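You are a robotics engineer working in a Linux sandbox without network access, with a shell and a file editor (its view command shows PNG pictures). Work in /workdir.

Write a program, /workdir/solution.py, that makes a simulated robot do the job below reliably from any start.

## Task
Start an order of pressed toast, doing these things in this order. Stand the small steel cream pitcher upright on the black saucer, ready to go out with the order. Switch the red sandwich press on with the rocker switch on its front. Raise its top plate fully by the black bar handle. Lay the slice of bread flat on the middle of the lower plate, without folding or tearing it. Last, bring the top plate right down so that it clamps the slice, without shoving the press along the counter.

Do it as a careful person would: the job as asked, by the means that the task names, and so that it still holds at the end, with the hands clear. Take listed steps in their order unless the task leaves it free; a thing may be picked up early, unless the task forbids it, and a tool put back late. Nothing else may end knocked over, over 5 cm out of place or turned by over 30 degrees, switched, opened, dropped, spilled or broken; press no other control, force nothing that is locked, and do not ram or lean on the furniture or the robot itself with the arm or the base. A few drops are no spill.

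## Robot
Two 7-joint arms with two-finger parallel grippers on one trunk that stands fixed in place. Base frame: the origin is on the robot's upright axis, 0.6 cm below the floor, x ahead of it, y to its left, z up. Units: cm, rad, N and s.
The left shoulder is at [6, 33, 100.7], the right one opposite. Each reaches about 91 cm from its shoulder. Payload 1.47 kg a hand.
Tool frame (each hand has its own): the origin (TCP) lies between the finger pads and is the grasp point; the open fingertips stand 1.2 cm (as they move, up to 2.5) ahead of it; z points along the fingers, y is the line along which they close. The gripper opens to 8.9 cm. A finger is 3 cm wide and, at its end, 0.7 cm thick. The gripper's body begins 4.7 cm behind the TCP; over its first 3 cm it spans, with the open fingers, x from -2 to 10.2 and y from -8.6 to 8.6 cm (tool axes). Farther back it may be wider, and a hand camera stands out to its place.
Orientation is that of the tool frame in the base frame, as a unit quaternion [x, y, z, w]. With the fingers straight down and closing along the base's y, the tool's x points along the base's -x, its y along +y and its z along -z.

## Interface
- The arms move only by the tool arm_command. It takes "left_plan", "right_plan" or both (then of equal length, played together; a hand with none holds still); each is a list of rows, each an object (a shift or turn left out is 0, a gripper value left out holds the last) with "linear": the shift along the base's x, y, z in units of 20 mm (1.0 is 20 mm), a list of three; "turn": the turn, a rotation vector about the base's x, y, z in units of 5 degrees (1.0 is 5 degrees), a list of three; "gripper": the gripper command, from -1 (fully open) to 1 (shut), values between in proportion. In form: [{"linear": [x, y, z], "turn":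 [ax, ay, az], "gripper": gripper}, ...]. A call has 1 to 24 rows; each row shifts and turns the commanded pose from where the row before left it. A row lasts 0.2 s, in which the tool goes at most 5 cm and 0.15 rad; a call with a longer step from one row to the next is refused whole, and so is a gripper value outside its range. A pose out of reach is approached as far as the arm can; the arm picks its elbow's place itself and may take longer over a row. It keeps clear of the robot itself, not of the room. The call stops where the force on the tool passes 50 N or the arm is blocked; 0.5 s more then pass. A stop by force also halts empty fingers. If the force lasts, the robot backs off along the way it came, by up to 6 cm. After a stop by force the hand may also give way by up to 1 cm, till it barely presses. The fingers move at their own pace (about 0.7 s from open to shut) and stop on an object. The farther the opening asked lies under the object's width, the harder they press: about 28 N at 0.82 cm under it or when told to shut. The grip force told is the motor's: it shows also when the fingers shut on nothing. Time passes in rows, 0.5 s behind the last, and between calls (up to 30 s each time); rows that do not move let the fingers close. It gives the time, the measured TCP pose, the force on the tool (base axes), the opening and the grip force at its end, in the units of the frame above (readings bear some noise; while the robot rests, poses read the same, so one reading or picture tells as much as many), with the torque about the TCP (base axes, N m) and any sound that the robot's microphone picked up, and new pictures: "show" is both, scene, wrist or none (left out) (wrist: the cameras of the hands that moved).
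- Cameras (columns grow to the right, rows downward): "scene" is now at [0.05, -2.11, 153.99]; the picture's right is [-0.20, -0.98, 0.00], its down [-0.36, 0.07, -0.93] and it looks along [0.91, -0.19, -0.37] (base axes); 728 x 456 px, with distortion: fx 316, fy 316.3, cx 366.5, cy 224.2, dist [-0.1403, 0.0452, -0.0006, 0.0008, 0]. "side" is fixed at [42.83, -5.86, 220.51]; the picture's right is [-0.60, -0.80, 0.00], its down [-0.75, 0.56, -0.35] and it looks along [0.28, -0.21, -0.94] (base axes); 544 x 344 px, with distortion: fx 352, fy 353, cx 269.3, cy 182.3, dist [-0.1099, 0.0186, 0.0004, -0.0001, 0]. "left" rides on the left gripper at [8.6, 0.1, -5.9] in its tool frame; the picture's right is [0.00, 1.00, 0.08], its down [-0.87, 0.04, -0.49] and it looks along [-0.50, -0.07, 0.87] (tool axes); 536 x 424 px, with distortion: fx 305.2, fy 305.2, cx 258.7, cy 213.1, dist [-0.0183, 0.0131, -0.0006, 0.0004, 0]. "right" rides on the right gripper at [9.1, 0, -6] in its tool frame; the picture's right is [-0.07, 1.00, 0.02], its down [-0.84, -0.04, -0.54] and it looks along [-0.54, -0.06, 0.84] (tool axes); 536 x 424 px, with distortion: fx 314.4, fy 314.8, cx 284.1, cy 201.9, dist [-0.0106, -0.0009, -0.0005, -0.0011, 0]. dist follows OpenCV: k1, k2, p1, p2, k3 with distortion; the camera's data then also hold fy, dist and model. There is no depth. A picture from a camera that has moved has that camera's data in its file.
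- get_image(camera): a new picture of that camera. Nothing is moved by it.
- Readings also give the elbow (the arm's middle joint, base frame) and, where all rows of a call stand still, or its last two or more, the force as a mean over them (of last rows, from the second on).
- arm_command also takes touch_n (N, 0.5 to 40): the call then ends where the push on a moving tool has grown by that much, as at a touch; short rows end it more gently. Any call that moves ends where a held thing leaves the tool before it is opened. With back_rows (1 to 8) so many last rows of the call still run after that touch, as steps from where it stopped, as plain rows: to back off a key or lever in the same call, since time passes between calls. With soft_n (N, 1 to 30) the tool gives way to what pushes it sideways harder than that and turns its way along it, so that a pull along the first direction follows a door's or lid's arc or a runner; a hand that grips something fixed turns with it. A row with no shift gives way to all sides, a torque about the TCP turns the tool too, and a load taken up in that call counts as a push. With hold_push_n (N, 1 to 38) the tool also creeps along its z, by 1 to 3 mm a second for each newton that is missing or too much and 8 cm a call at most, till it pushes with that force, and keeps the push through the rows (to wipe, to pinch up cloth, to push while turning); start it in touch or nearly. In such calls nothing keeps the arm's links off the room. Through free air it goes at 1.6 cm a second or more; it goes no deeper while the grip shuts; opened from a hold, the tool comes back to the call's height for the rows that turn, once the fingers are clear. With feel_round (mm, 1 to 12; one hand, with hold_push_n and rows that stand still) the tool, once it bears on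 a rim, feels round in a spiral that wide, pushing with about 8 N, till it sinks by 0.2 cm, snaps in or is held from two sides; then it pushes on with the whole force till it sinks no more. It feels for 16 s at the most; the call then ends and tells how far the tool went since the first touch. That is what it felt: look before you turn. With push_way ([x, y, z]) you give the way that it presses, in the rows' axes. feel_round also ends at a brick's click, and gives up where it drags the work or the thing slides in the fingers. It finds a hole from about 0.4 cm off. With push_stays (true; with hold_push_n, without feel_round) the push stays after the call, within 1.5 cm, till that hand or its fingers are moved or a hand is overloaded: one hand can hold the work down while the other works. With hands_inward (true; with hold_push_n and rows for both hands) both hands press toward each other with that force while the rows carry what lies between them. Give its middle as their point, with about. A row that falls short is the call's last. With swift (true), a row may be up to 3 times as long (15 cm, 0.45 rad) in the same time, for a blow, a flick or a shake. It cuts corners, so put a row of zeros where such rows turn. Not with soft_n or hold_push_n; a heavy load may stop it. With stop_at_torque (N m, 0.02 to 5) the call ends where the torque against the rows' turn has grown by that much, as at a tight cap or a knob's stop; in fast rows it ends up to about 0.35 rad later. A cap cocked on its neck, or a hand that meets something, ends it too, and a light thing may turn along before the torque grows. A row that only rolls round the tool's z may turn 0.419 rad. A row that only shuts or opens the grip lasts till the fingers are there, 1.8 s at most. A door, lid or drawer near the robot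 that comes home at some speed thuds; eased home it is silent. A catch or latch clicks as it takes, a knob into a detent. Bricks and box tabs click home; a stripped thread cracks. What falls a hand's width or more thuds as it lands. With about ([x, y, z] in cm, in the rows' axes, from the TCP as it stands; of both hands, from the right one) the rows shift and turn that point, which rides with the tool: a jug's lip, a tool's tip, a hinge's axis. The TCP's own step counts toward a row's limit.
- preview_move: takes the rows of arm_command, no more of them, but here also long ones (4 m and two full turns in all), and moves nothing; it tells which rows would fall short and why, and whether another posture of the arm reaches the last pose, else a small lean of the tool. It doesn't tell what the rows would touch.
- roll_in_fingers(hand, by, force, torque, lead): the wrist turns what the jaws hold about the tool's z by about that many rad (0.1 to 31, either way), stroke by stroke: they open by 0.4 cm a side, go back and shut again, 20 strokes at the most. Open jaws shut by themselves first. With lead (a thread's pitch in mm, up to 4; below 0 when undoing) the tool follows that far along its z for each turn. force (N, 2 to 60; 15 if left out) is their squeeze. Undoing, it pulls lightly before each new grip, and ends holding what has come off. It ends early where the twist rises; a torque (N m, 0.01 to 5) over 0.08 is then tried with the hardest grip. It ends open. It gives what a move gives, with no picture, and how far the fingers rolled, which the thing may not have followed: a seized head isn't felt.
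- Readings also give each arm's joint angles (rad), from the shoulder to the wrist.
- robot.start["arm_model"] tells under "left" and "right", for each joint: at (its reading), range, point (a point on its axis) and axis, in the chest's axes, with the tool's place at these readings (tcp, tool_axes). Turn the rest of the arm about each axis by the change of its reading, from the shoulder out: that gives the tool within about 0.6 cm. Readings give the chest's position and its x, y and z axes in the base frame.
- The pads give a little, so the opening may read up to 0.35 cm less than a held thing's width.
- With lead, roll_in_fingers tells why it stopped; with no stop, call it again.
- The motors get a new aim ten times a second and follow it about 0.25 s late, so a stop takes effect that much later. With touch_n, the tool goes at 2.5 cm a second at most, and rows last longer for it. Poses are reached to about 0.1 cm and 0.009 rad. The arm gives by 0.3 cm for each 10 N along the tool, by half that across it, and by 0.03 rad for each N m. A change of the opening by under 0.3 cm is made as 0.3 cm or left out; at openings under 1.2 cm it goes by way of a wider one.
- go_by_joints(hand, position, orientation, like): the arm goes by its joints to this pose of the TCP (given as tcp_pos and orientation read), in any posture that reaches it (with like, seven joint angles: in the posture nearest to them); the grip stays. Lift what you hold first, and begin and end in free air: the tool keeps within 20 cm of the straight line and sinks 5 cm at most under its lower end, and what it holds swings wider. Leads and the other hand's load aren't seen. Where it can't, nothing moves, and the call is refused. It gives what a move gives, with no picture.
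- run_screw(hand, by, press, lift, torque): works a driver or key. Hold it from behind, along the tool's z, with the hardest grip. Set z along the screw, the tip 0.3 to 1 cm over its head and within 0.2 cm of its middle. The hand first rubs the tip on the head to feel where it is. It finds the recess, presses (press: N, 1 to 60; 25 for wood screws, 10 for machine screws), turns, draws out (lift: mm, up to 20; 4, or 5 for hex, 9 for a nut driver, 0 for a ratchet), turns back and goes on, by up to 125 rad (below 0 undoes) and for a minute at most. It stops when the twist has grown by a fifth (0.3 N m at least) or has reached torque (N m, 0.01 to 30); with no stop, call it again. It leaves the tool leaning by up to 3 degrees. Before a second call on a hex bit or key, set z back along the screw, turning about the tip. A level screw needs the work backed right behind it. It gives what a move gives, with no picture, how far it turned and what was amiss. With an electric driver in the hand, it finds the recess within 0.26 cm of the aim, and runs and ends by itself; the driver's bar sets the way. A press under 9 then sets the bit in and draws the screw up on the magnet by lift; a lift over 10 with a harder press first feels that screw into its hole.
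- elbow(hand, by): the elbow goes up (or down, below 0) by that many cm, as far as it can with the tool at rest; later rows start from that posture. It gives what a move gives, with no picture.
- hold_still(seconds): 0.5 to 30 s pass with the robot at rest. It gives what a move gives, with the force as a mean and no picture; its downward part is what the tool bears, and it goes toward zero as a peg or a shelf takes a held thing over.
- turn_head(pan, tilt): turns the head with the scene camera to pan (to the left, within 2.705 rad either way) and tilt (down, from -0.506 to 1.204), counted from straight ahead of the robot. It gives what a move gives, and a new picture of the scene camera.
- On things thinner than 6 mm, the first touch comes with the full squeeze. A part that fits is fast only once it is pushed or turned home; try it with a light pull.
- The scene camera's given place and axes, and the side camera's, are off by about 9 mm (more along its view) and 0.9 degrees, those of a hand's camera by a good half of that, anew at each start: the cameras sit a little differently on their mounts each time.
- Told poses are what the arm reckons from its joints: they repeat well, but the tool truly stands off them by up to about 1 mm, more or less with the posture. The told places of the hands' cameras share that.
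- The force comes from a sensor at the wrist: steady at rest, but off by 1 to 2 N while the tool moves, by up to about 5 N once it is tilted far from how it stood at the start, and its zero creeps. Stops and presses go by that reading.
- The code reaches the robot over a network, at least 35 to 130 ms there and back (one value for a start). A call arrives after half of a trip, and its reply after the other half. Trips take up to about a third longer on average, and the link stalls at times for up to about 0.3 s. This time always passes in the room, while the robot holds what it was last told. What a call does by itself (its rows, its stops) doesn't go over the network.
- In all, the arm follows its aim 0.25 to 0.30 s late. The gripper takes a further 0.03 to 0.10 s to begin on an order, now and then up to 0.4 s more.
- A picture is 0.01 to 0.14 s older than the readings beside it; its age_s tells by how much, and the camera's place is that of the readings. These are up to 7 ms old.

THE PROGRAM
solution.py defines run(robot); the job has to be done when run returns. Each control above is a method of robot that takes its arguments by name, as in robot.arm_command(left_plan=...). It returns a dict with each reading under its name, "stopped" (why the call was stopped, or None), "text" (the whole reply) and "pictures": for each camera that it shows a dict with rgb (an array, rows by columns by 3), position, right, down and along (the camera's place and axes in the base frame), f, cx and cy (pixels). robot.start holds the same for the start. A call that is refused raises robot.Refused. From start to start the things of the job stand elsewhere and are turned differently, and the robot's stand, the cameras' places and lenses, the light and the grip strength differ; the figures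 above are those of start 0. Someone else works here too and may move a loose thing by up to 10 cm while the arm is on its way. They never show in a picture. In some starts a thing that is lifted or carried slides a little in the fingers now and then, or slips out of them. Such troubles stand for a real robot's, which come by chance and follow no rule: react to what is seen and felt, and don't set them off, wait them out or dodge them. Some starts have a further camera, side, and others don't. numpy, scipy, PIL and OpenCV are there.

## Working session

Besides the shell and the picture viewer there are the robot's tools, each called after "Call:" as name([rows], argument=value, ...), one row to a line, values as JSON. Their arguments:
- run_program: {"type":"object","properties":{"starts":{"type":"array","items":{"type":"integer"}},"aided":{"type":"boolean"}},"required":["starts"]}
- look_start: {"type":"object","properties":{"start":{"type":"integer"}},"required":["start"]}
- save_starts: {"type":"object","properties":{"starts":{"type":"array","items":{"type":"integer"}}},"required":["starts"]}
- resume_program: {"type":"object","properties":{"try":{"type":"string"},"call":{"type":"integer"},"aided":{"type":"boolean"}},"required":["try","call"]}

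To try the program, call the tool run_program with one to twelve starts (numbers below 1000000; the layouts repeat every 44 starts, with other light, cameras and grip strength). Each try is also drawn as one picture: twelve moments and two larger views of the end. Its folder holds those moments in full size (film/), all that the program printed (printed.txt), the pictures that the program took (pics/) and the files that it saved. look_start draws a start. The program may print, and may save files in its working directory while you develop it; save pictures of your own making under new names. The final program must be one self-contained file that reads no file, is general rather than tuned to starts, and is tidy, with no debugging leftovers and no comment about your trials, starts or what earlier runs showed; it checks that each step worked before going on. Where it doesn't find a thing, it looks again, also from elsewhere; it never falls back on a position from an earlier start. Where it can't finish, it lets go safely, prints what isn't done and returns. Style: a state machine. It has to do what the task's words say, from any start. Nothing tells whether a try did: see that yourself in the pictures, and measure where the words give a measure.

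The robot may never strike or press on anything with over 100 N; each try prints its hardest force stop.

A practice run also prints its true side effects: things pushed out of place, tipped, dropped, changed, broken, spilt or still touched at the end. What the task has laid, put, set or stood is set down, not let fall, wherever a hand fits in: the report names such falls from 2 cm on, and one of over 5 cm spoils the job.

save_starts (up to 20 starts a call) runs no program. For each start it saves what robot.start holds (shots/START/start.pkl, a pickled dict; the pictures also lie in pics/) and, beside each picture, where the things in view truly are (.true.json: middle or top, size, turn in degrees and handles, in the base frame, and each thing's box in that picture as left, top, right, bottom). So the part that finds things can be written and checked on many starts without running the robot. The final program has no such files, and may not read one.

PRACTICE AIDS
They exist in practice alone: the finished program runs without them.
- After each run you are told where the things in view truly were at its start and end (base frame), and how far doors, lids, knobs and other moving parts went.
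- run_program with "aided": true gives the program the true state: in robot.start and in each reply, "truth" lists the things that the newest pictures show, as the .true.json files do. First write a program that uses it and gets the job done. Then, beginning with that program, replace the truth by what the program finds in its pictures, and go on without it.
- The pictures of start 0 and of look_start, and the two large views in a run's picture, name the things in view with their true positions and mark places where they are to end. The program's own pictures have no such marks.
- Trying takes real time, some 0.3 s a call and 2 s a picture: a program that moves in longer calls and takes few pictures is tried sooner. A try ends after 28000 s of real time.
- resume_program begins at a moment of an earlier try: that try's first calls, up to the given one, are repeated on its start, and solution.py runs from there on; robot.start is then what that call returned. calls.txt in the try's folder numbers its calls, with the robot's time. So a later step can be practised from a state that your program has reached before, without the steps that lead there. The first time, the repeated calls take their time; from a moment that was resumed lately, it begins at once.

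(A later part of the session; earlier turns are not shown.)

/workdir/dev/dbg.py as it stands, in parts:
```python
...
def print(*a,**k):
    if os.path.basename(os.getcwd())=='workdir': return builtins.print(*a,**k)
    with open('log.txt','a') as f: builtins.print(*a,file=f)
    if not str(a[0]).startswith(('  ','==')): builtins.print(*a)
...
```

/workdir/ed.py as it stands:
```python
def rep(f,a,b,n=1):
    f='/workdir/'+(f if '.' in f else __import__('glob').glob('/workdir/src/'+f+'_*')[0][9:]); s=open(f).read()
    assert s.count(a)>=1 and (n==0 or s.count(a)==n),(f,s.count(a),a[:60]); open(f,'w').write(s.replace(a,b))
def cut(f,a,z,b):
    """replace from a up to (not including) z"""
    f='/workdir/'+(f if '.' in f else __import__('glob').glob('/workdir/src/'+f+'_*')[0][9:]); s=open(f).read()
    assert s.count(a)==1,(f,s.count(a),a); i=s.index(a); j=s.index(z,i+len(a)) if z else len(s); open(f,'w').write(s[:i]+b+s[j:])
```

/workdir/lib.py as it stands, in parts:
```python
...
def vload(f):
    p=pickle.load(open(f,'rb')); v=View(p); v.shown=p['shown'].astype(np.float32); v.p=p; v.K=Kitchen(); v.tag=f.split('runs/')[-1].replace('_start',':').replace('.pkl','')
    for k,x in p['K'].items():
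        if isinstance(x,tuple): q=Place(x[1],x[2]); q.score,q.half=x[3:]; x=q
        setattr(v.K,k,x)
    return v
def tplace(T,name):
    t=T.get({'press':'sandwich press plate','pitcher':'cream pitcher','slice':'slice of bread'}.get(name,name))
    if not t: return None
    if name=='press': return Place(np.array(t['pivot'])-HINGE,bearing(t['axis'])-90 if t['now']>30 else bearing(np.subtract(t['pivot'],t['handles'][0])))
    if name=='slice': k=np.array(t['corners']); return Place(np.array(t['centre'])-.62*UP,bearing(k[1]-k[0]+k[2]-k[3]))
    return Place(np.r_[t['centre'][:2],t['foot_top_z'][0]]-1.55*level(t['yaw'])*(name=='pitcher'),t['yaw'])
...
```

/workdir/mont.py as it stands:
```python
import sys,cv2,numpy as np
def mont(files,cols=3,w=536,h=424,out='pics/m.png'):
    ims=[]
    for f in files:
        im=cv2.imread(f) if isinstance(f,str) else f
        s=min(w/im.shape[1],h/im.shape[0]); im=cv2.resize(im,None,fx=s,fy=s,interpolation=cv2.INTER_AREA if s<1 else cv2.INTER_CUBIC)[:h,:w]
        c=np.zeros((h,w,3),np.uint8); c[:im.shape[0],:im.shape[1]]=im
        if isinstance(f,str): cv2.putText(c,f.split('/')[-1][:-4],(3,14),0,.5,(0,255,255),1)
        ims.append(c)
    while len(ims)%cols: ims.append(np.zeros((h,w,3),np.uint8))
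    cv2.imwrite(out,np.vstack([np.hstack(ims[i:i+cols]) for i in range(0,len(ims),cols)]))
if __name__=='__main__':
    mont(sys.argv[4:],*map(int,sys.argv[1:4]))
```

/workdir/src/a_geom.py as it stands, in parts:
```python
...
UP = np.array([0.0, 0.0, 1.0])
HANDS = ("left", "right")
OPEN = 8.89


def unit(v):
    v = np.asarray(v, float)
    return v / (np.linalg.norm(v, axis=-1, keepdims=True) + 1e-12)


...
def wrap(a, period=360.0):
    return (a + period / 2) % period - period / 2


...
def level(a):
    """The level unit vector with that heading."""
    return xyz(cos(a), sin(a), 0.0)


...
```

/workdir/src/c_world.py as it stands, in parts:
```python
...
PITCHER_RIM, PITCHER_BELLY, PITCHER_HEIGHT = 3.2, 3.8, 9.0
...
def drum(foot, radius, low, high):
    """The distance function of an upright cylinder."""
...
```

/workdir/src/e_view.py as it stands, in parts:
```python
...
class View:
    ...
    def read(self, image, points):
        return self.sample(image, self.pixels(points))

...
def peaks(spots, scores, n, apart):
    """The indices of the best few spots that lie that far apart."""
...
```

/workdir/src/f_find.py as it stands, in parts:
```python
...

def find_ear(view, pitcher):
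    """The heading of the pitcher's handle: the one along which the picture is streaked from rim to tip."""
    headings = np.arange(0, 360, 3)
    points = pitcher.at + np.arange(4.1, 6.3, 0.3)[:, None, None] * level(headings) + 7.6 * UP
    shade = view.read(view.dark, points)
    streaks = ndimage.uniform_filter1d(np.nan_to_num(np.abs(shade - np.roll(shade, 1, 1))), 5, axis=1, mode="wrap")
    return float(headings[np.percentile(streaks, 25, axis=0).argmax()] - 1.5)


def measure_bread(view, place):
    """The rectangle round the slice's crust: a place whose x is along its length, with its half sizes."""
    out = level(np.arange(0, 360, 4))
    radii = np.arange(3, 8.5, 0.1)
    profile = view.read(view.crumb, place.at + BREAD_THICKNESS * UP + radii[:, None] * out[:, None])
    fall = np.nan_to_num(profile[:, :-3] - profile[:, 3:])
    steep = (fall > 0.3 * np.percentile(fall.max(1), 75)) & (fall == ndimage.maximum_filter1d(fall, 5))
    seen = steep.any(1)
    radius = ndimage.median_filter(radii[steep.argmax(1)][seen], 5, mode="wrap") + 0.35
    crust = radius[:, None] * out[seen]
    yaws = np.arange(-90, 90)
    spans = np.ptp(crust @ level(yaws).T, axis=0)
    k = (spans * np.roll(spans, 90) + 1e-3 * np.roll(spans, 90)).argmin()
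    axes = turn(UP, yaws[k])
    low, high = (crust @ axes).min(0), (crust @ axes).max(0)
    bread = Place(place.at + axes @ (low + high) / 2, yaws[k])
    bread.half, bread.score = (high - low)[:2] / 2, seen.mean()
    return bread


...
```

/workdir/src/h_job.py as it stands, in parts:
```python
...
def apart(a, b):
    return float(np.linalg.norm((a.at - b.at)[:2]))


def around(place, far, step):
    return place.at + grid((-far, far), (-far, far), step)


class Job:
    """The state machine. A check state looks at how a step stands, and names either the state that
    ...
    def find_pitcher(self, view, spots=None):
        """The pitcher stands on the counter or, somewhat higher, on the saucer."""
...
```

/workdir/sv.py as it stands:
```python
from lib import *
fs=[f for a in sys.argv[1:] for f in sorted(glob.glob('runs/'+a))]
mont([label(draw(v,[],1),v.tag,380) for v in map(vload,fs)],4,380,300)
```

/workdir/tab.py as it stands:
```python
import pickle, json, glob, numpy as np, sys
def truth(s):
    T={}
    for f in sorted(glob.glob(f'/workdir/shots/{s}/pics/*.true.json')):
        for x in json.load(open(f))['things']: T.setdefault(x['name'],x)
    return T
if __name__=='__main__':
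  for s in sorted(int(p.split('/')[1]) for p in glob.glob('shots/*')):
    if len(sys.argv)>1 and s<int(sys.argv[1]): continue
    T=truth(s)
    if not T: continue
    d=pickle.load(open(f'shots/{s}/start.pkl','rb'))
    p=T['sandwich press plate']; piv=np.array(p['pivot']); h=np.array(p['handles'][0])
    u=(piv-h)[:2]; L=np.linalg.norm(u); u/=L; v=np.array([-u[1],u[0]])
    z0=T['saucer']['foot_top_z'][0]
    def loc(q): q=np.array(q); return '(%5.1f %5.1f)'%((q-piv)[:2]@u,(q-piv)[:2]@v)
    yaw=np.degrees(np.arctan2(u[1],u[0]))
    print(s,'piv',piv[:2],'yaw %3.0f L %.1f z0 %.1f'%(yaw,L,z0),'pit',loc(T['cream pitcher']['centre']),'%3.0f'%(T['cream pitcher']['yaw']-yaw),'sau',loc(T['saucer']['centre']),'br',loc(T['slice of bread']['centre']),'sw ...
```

View /workdir/pics/m.png

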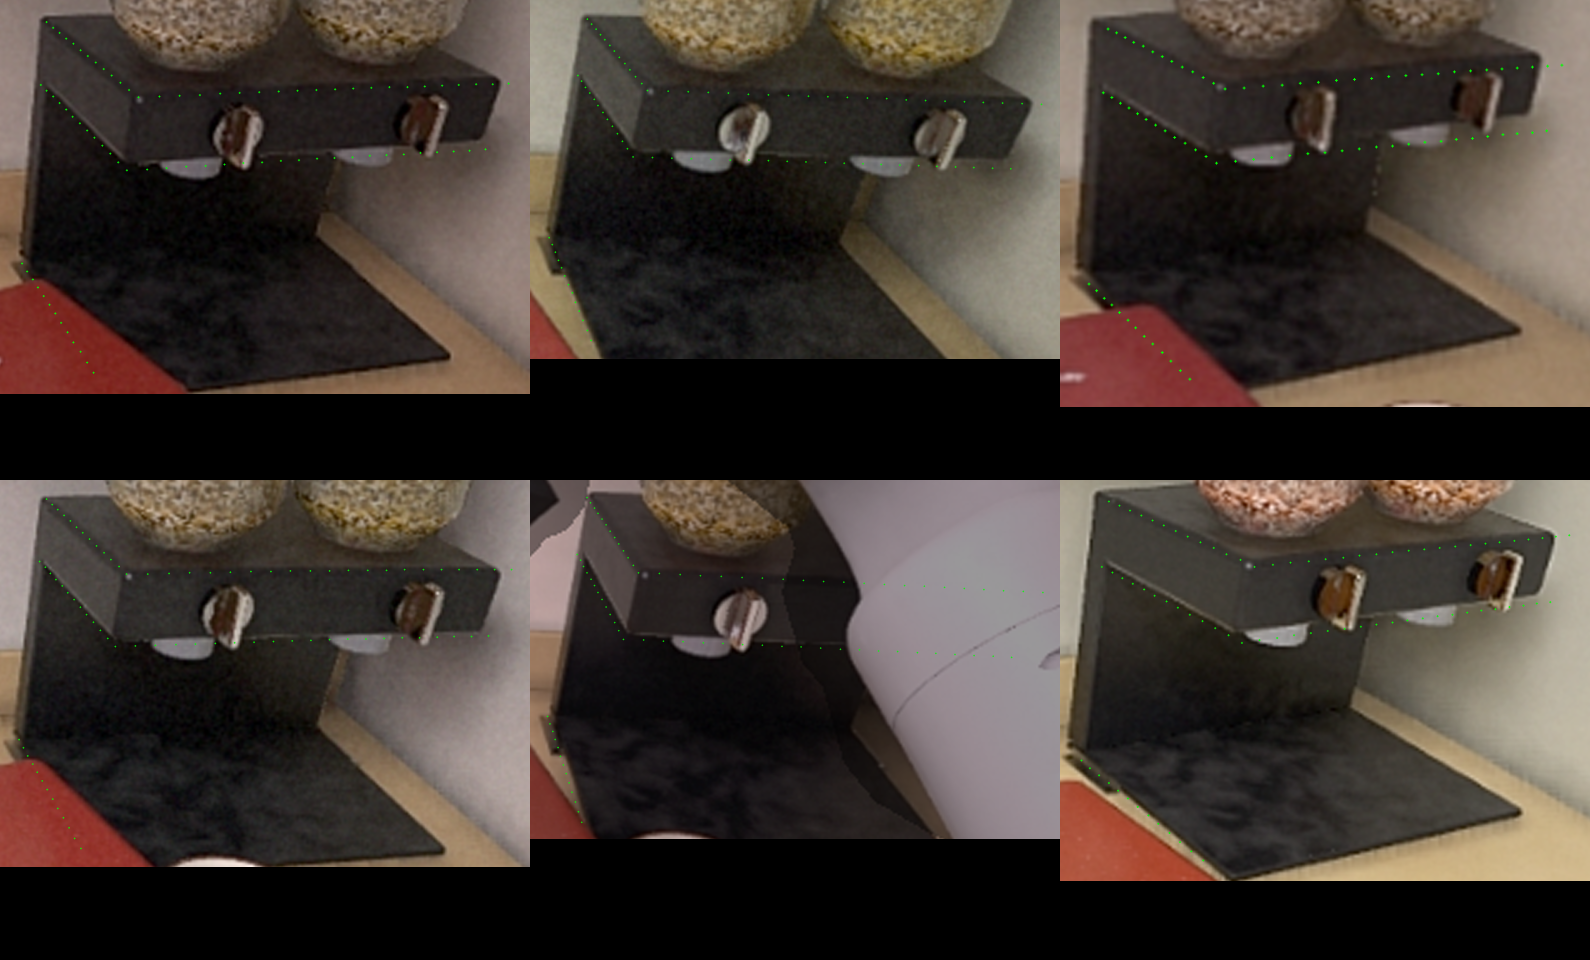

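```bash
cd /workdir && export OMP_NUM_THREADS=1; for s in 0 6 9 16 18 19; do echo "-- $s"; grep -E "found (pitcher|saucer)|FIXED" runs/012_start$s/log.txt | sed 's/<.*>//; s/   found //' | cut -c1-50 | paste - - - ; done; sed -n '/== lay/,/== lower/p' runs/012_start18/log.txt | grep -v -E "fingers|posture" | cut -c1-125;  python3 sv.py '012_start9/v*pitcher*' '012_start16/v*pitcher*' '012_start18/v19*' '012_start18/v2[0-2]*'
```

```text
-- 0
saucer  0.57  err [ 0.1  -0.11  0.08] 0.0	pitcher  0.56  err [ 0.24 -0.32  0.08] 1.5	pitcher  0.65  err [ 0.03 -0.05  0.08] 1.5
saucer  0.49  err [ 0.1  -0.11  0.08] 0.0	saucer  0.56  err [ 0.19 -0.07  0.08] 0.0	pitcher  0.63  err [0.09 0.07 0.08] 5.5
-- 6
saucer  0.67  err [0.04 0.33 0.  ] 0.0	pitcher  0.59  err [0.18 0.36 0.  ] -83.5	   FIXED
pitcher  0.67  err [0.04 0.1  0.  ] -2.5	saucer  0.39  err [-0.1  -0.02  0.  ] 0.0	saucer  0.59  err [0.13 0.29 0.  ] 0.0
pitcher  0.55  err [0.09 0.22 0.  ] 4.5		
-- 9
saucer  0.57  err [ 0.03 -0.18 -0.06] -0.0	pitcher  0.62  err [ 0.04 -0.3  -0.06] -2.5	pitcher  0.70  err [ 0.04  0.08 -0.06] 0.5
saucer  0.61  err [-0.07 -0.1  -0.06] -0.0	saucer  0.62  err [ 0.07 -0.2  -0.06] -0.0	pitcher  0.64  err [ 0.2   0.02 -0.06] 16.5
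   FIXED		
-- 16
saucer  0.71  err [ 0.29  0.08 -0.06] -0.0	pitcher  0.49  err [ 0.23  0.25 -0.06] -1.5	pitcher  0.58  err [ 0.11 -0.12 -0.06] 4.5
saucer  0.00  err [ 1.49 -1.72 -0.06] -0.0	   FIXED	saucer  0.57  err [ 0.25 -0.07 -0.06] -0.0
pitcher  0.51  err [ 0.1  -0.14 -0.06] 4.5		
-- 18
saucer  0.62  err [ 0.26 -0.06  0.03] 0.0	pitcher  0.55  err [-0.26  0.16  0.03] -4.5	pitcher  0.67  err [0.13 0.   0.03] 1.5
saucer  0.55  err [ 0.   -0.13  0.03] 0.0	saucer  0.50  err [ 0.16 -0.06  0.03] 0.0	pitcher  0.57  err [-0.22 -0.09  0.03] 8.5
-- 19
saucer  0.69  err [-0.11  0.32  0.  ] 0.0	pitcher  0.48  err [0.06 0.35 0.  ] -2.5	pitcher  0.67  err [-0.04 -0.11  0.  ] 0.5
saucer  0.75  err [-0.14  0.02  0.  ] 0.0	saucer  0.59  err [0.04 0.31 0.  ] 0.0	pitcher  0.60  err [-0.03  0.29  0.  ] 10.5
== lay_slice call 78 t 173.3 real 400
   chose right 1.47 (0, 20, 90, 0) [ 1.24  0.   -0.37  2.34  2.12 -1.25  0.73]
   found slice <[ 44.43 -32.83  90.53] -49.0> 0.94 [5.8  5.33] err [-0.37  0.07  0.05] -2.3
    under w 4.03 g 0.0 F [0.2 0.  0.1] (array([ 0.01, -0.75,  4.68]), array([ 2.78, 43.53,  0.57]))
    shut w 0.84 g 3.5 F [ 0.4 -0.1  0.1] (array([ 0.01, -0.95,  5.39]), array([ 2.92, 43.54,  0.77]))
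   stopped: stopped in row 5 (right hand): the held thing left the tool; the commanded pose is now the measured one [array([ 
lay_slice: stopped in row 5 (right hand): the held thing left the tool; the commanded pose is now the measured one
== check_slice call 93 t 194.9 real 538
   chose right 0.29 (0, 70) [-0.17 -0.91  0.7   2.58 -0.17  1.07  1.3 ]
   found slice <[ 44.57 -32.72  90.53] -45.0> 1.00 [5.85 5.36] err [-0.23  0.18  0.05] -0.2
== slide_to_edge call 98 t 201.7 real 553
   chose right 1.57 (<[ 44.67 -32.84  90.53] -48.4>, np.float64(-48.37969748591805), 90) [-0.22 -0.3   0.18  2.08  0.05  1.36
   found slice <[ 44.66 -32.97  90.53] -47.0> 1.00 [5.73 5.41] err [-0.14 -0.07  0.05] -2.2
   slid [ 0.  -0.7  1.2]
   found slice <[ 44.53 -33.08  90.53] -50.0> 1.00 [5.7  5.39] err [-0.17 -0.18  0.05] -3.3
== lay_slice call 105 t 222.2 real 611
   chose right 1.37 (0, 20, 90, 0) [ 1.25 -0.01 -0.37  2.36  2.12 -1.25  0.74]
   found slice <[ 44.33 -32.88  90.53] -48.0> 0.94 [5.81 5.33] err [-0.37  0.02  0.05] -1.3
    under w 4.03 g 0.1 F [ 0.   0.2 -0.1] (array([-0.31, -0.68,  4.67]), array([ 2.78, 43.53,  0.57]))
    shut w 0.59 g 5.1 F [ 0.  -0.3  0. ] (array([-0.29, -0.93,  5.29]), array([ 2.86, 43.47,  0.77]))
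    up w 0.47 g 4.2 F [ 0.2  0.  -0.6] (array([-0.25,  1.09,  5.43]), array([ 4.2 , 43.48,  7.67]))
    over w 0.47 g 4.1 F [-0.1  0.1 -0.2] (array([-0.23,  1.37,  5.28]), array([21.93, 20.37, 13.97]))
== check_slice call 124 t 253.8 real 860
   chose right 0.39 (-15, 70) [ 0.09 -0.49 -0.08  2.26  2.37 -1.13 -1.77]
   found slice <[ 37.4  -60.5   96.43] -35.0> 1.00 [5.73 5.34] err [-0.1   0.1   0.05] -0.9
== lower_plate call 127 t 257.1 real 869
```

View /workdir/pics/m.png

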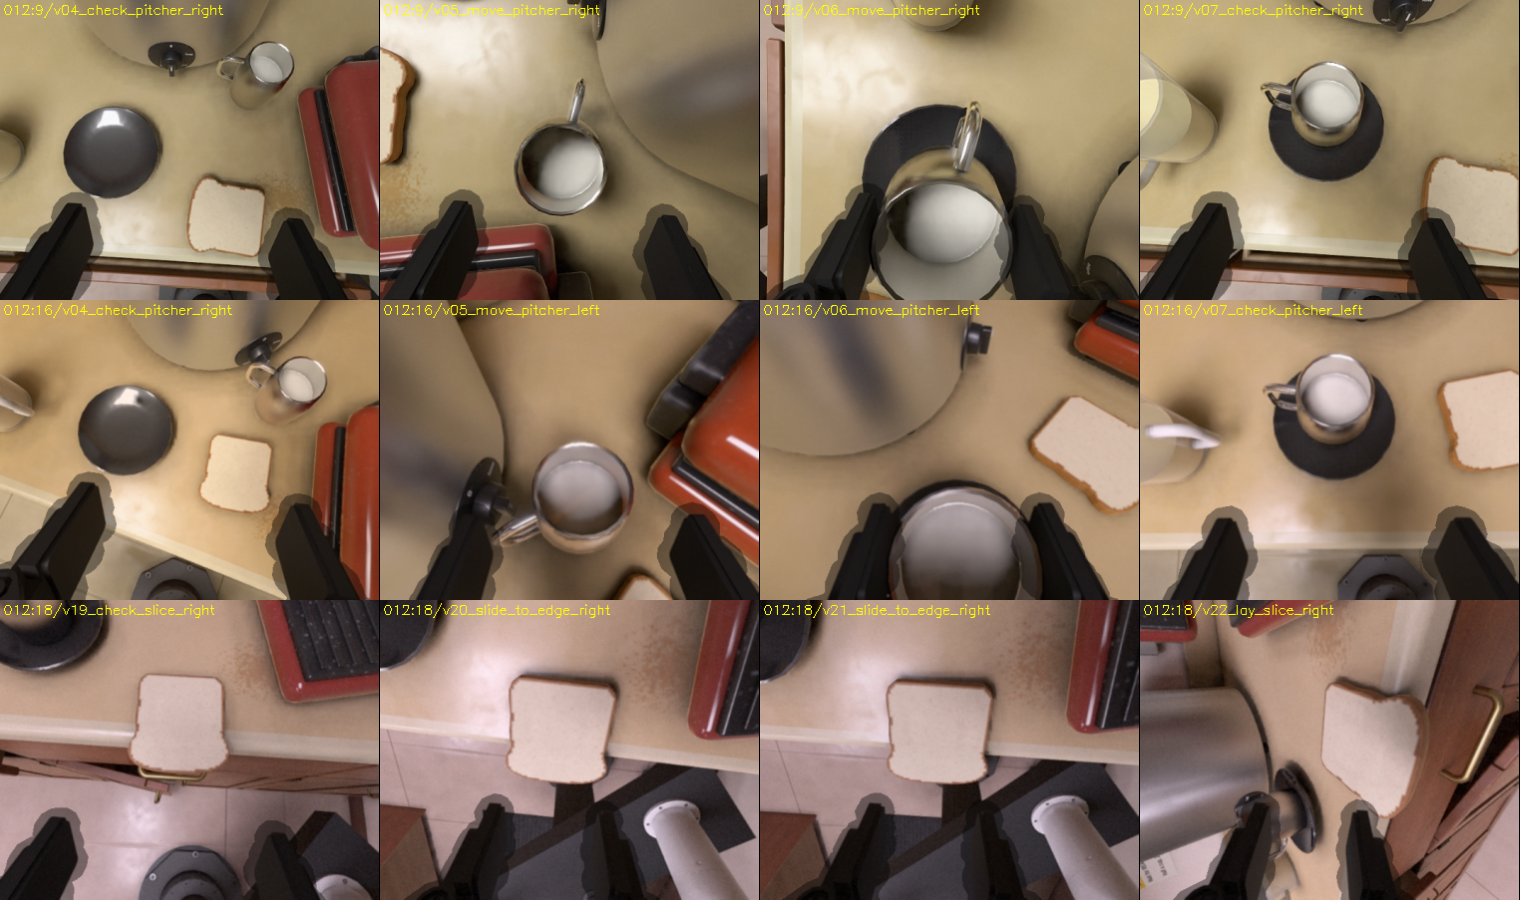

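```bash
cd /workdir && export OMP_NUM_THREADS=1 OPENBLAS_NUM_THREADS=1 && python3 - <<'E'
from ed import *
cut('f','def find_ear(','def measure_bread','''def find_ear(view, pitcher):
    """The heading of the pitcher's handle: the one at which the picture is streaked along its loop."""
    corners = np.array([(3.9, 7.75), (5.9, 7.55), (6.55, 6.6), (6.1, 3.7), (4.4, 2.7)])
    loop = np.vstack([np.linspace(a, b, n, endpoint=False) for a, b, n in zip(corners, corners[1:], (10, 3, 6, 4))])
    headings = np.arange(0, 360, 3)
    points = pitcher.at + loop[:, :1] * level(headings)[:, None] + loop[:, 1:] * UP
    along, ray = unit(np.gradient(points, axis=1)), unit(points - view.at)
    across = unit(np.cross(along, ray))
    patch = points + np.arange(-0.45, 0.5, 0.1)[:, None, None, None] * across
    steep = [np.abs(view.read(view.dark, patch + 0.12 * way) - view.read(view.dark, patch - 0.12 * way)).mean(0)
             for way in (across, np.cross(across, ray))]
    body = drum(pitcher.at, PITCHER_RIM + 0.4, 0, PITCHER_HEIGHT + 0.3)
    free = body(points + np.arange(-12, 12)[:, None, None, None] * ray).min(0) > 0
    streaks = np.nan_to_num((steep[0] - steep[1]) / (steep[0] + 0.08)) * free
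    if SHOW: print(np.sort(streaks.mean(1)[peaks(level(headings),streaks.mean(1),2,.6)])[::-1],end=' ') #DBG
    return float(headings[ndimage.uniform_filter1d(streaks.mean(1), 3, mode="wrap").argmax()])


''')
rep('a','OPEN = 8.89','OPEN = 8.89\nSHOW = False #DBG')
E
cat > te.py <<'E'
from lib import *
import lib; lib.SHOW=True
for f in sorted(glob.glob('runs/%s/v*pitcher*'%sys.argv[1])):
    v=vload(f); t=tplace(v.p['truth'],'pitcher'); j=Job.__new__(Job); j.kitchen=v.K
    if not t or t.at[2]>v.K.height+2: continue
    b=j.find_pitcher(v,around(t,11,.5)); print(v.tag[:16],round(wrap(b.yaw-t.yaw)),round(b.score,2),round(apart(b,t),1))
E
python3 te.py '01[12]*' | paste - - -
```

```text
[0.32 0.05] 011:3/v04_check_ -4 0.61 0.3	[0.63 0.05] 011:3/v05_move_p -1 0.63 0.1	[0.4  0.04] 011:3/v07_check_ 1 0.61 0.2
[0.35 0.04] 011:4/v04_check_ -2 0.59 0.4	[0.31 0.15] 011:4/v05_move_p -2 0.82 0.3	[0.41 0.04] 011:4/v07_check_ 0 0.66 0.3
[0.47 0.06] 012:0/v04_check_ 3 0.56 0.4	[0.5  0.09] 012:0/v05_move_p 3 0.35 0.5	[0.39 0.03] 012:0/v07_check_ -2 0.63 0.1
[0.51 0.02] 012:16/v04_check 3 0.53 0.4	[0.4  0.09] 012:16/v05_move_ 0 0.58 0.2	[0.42 0.02] 012:16/v07_check 0 0.59 0.3
[0.31 0.03] 012:18/v04_check -6 0.55 0.3	[0.57 0.28] 012:18/v05_move_ -3 0.67 0.1	[0.44 0.02] 012:18/v07_check 1 0.57 0.2
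[0.41 0.08] 012:19/v04_check -1 0.55 0.2	[0.25 0.15] 012:19/v05_move_ -70 0.67 0.1	[ 0.45 -0.01] 012:19/v07_check -3 0.6 0.3
[0.41 0.16] 012:6/v04_check_ 2 0.59 0.4	[0.45 0.3 ] 012:6/v05_move_p -4 0.68 0.1	[0.49 0.01] 012:6/v07_check_ 0 0.55 0.2
[0.44 0.04] 012:9/v04_check_ 2 0.62 0.3	[0.44 0.08] 012:9/v05_move_p -1 0.7 0.1	[0.41 0.01] 012:9/v07_check_ 0 0.61 0.2
```

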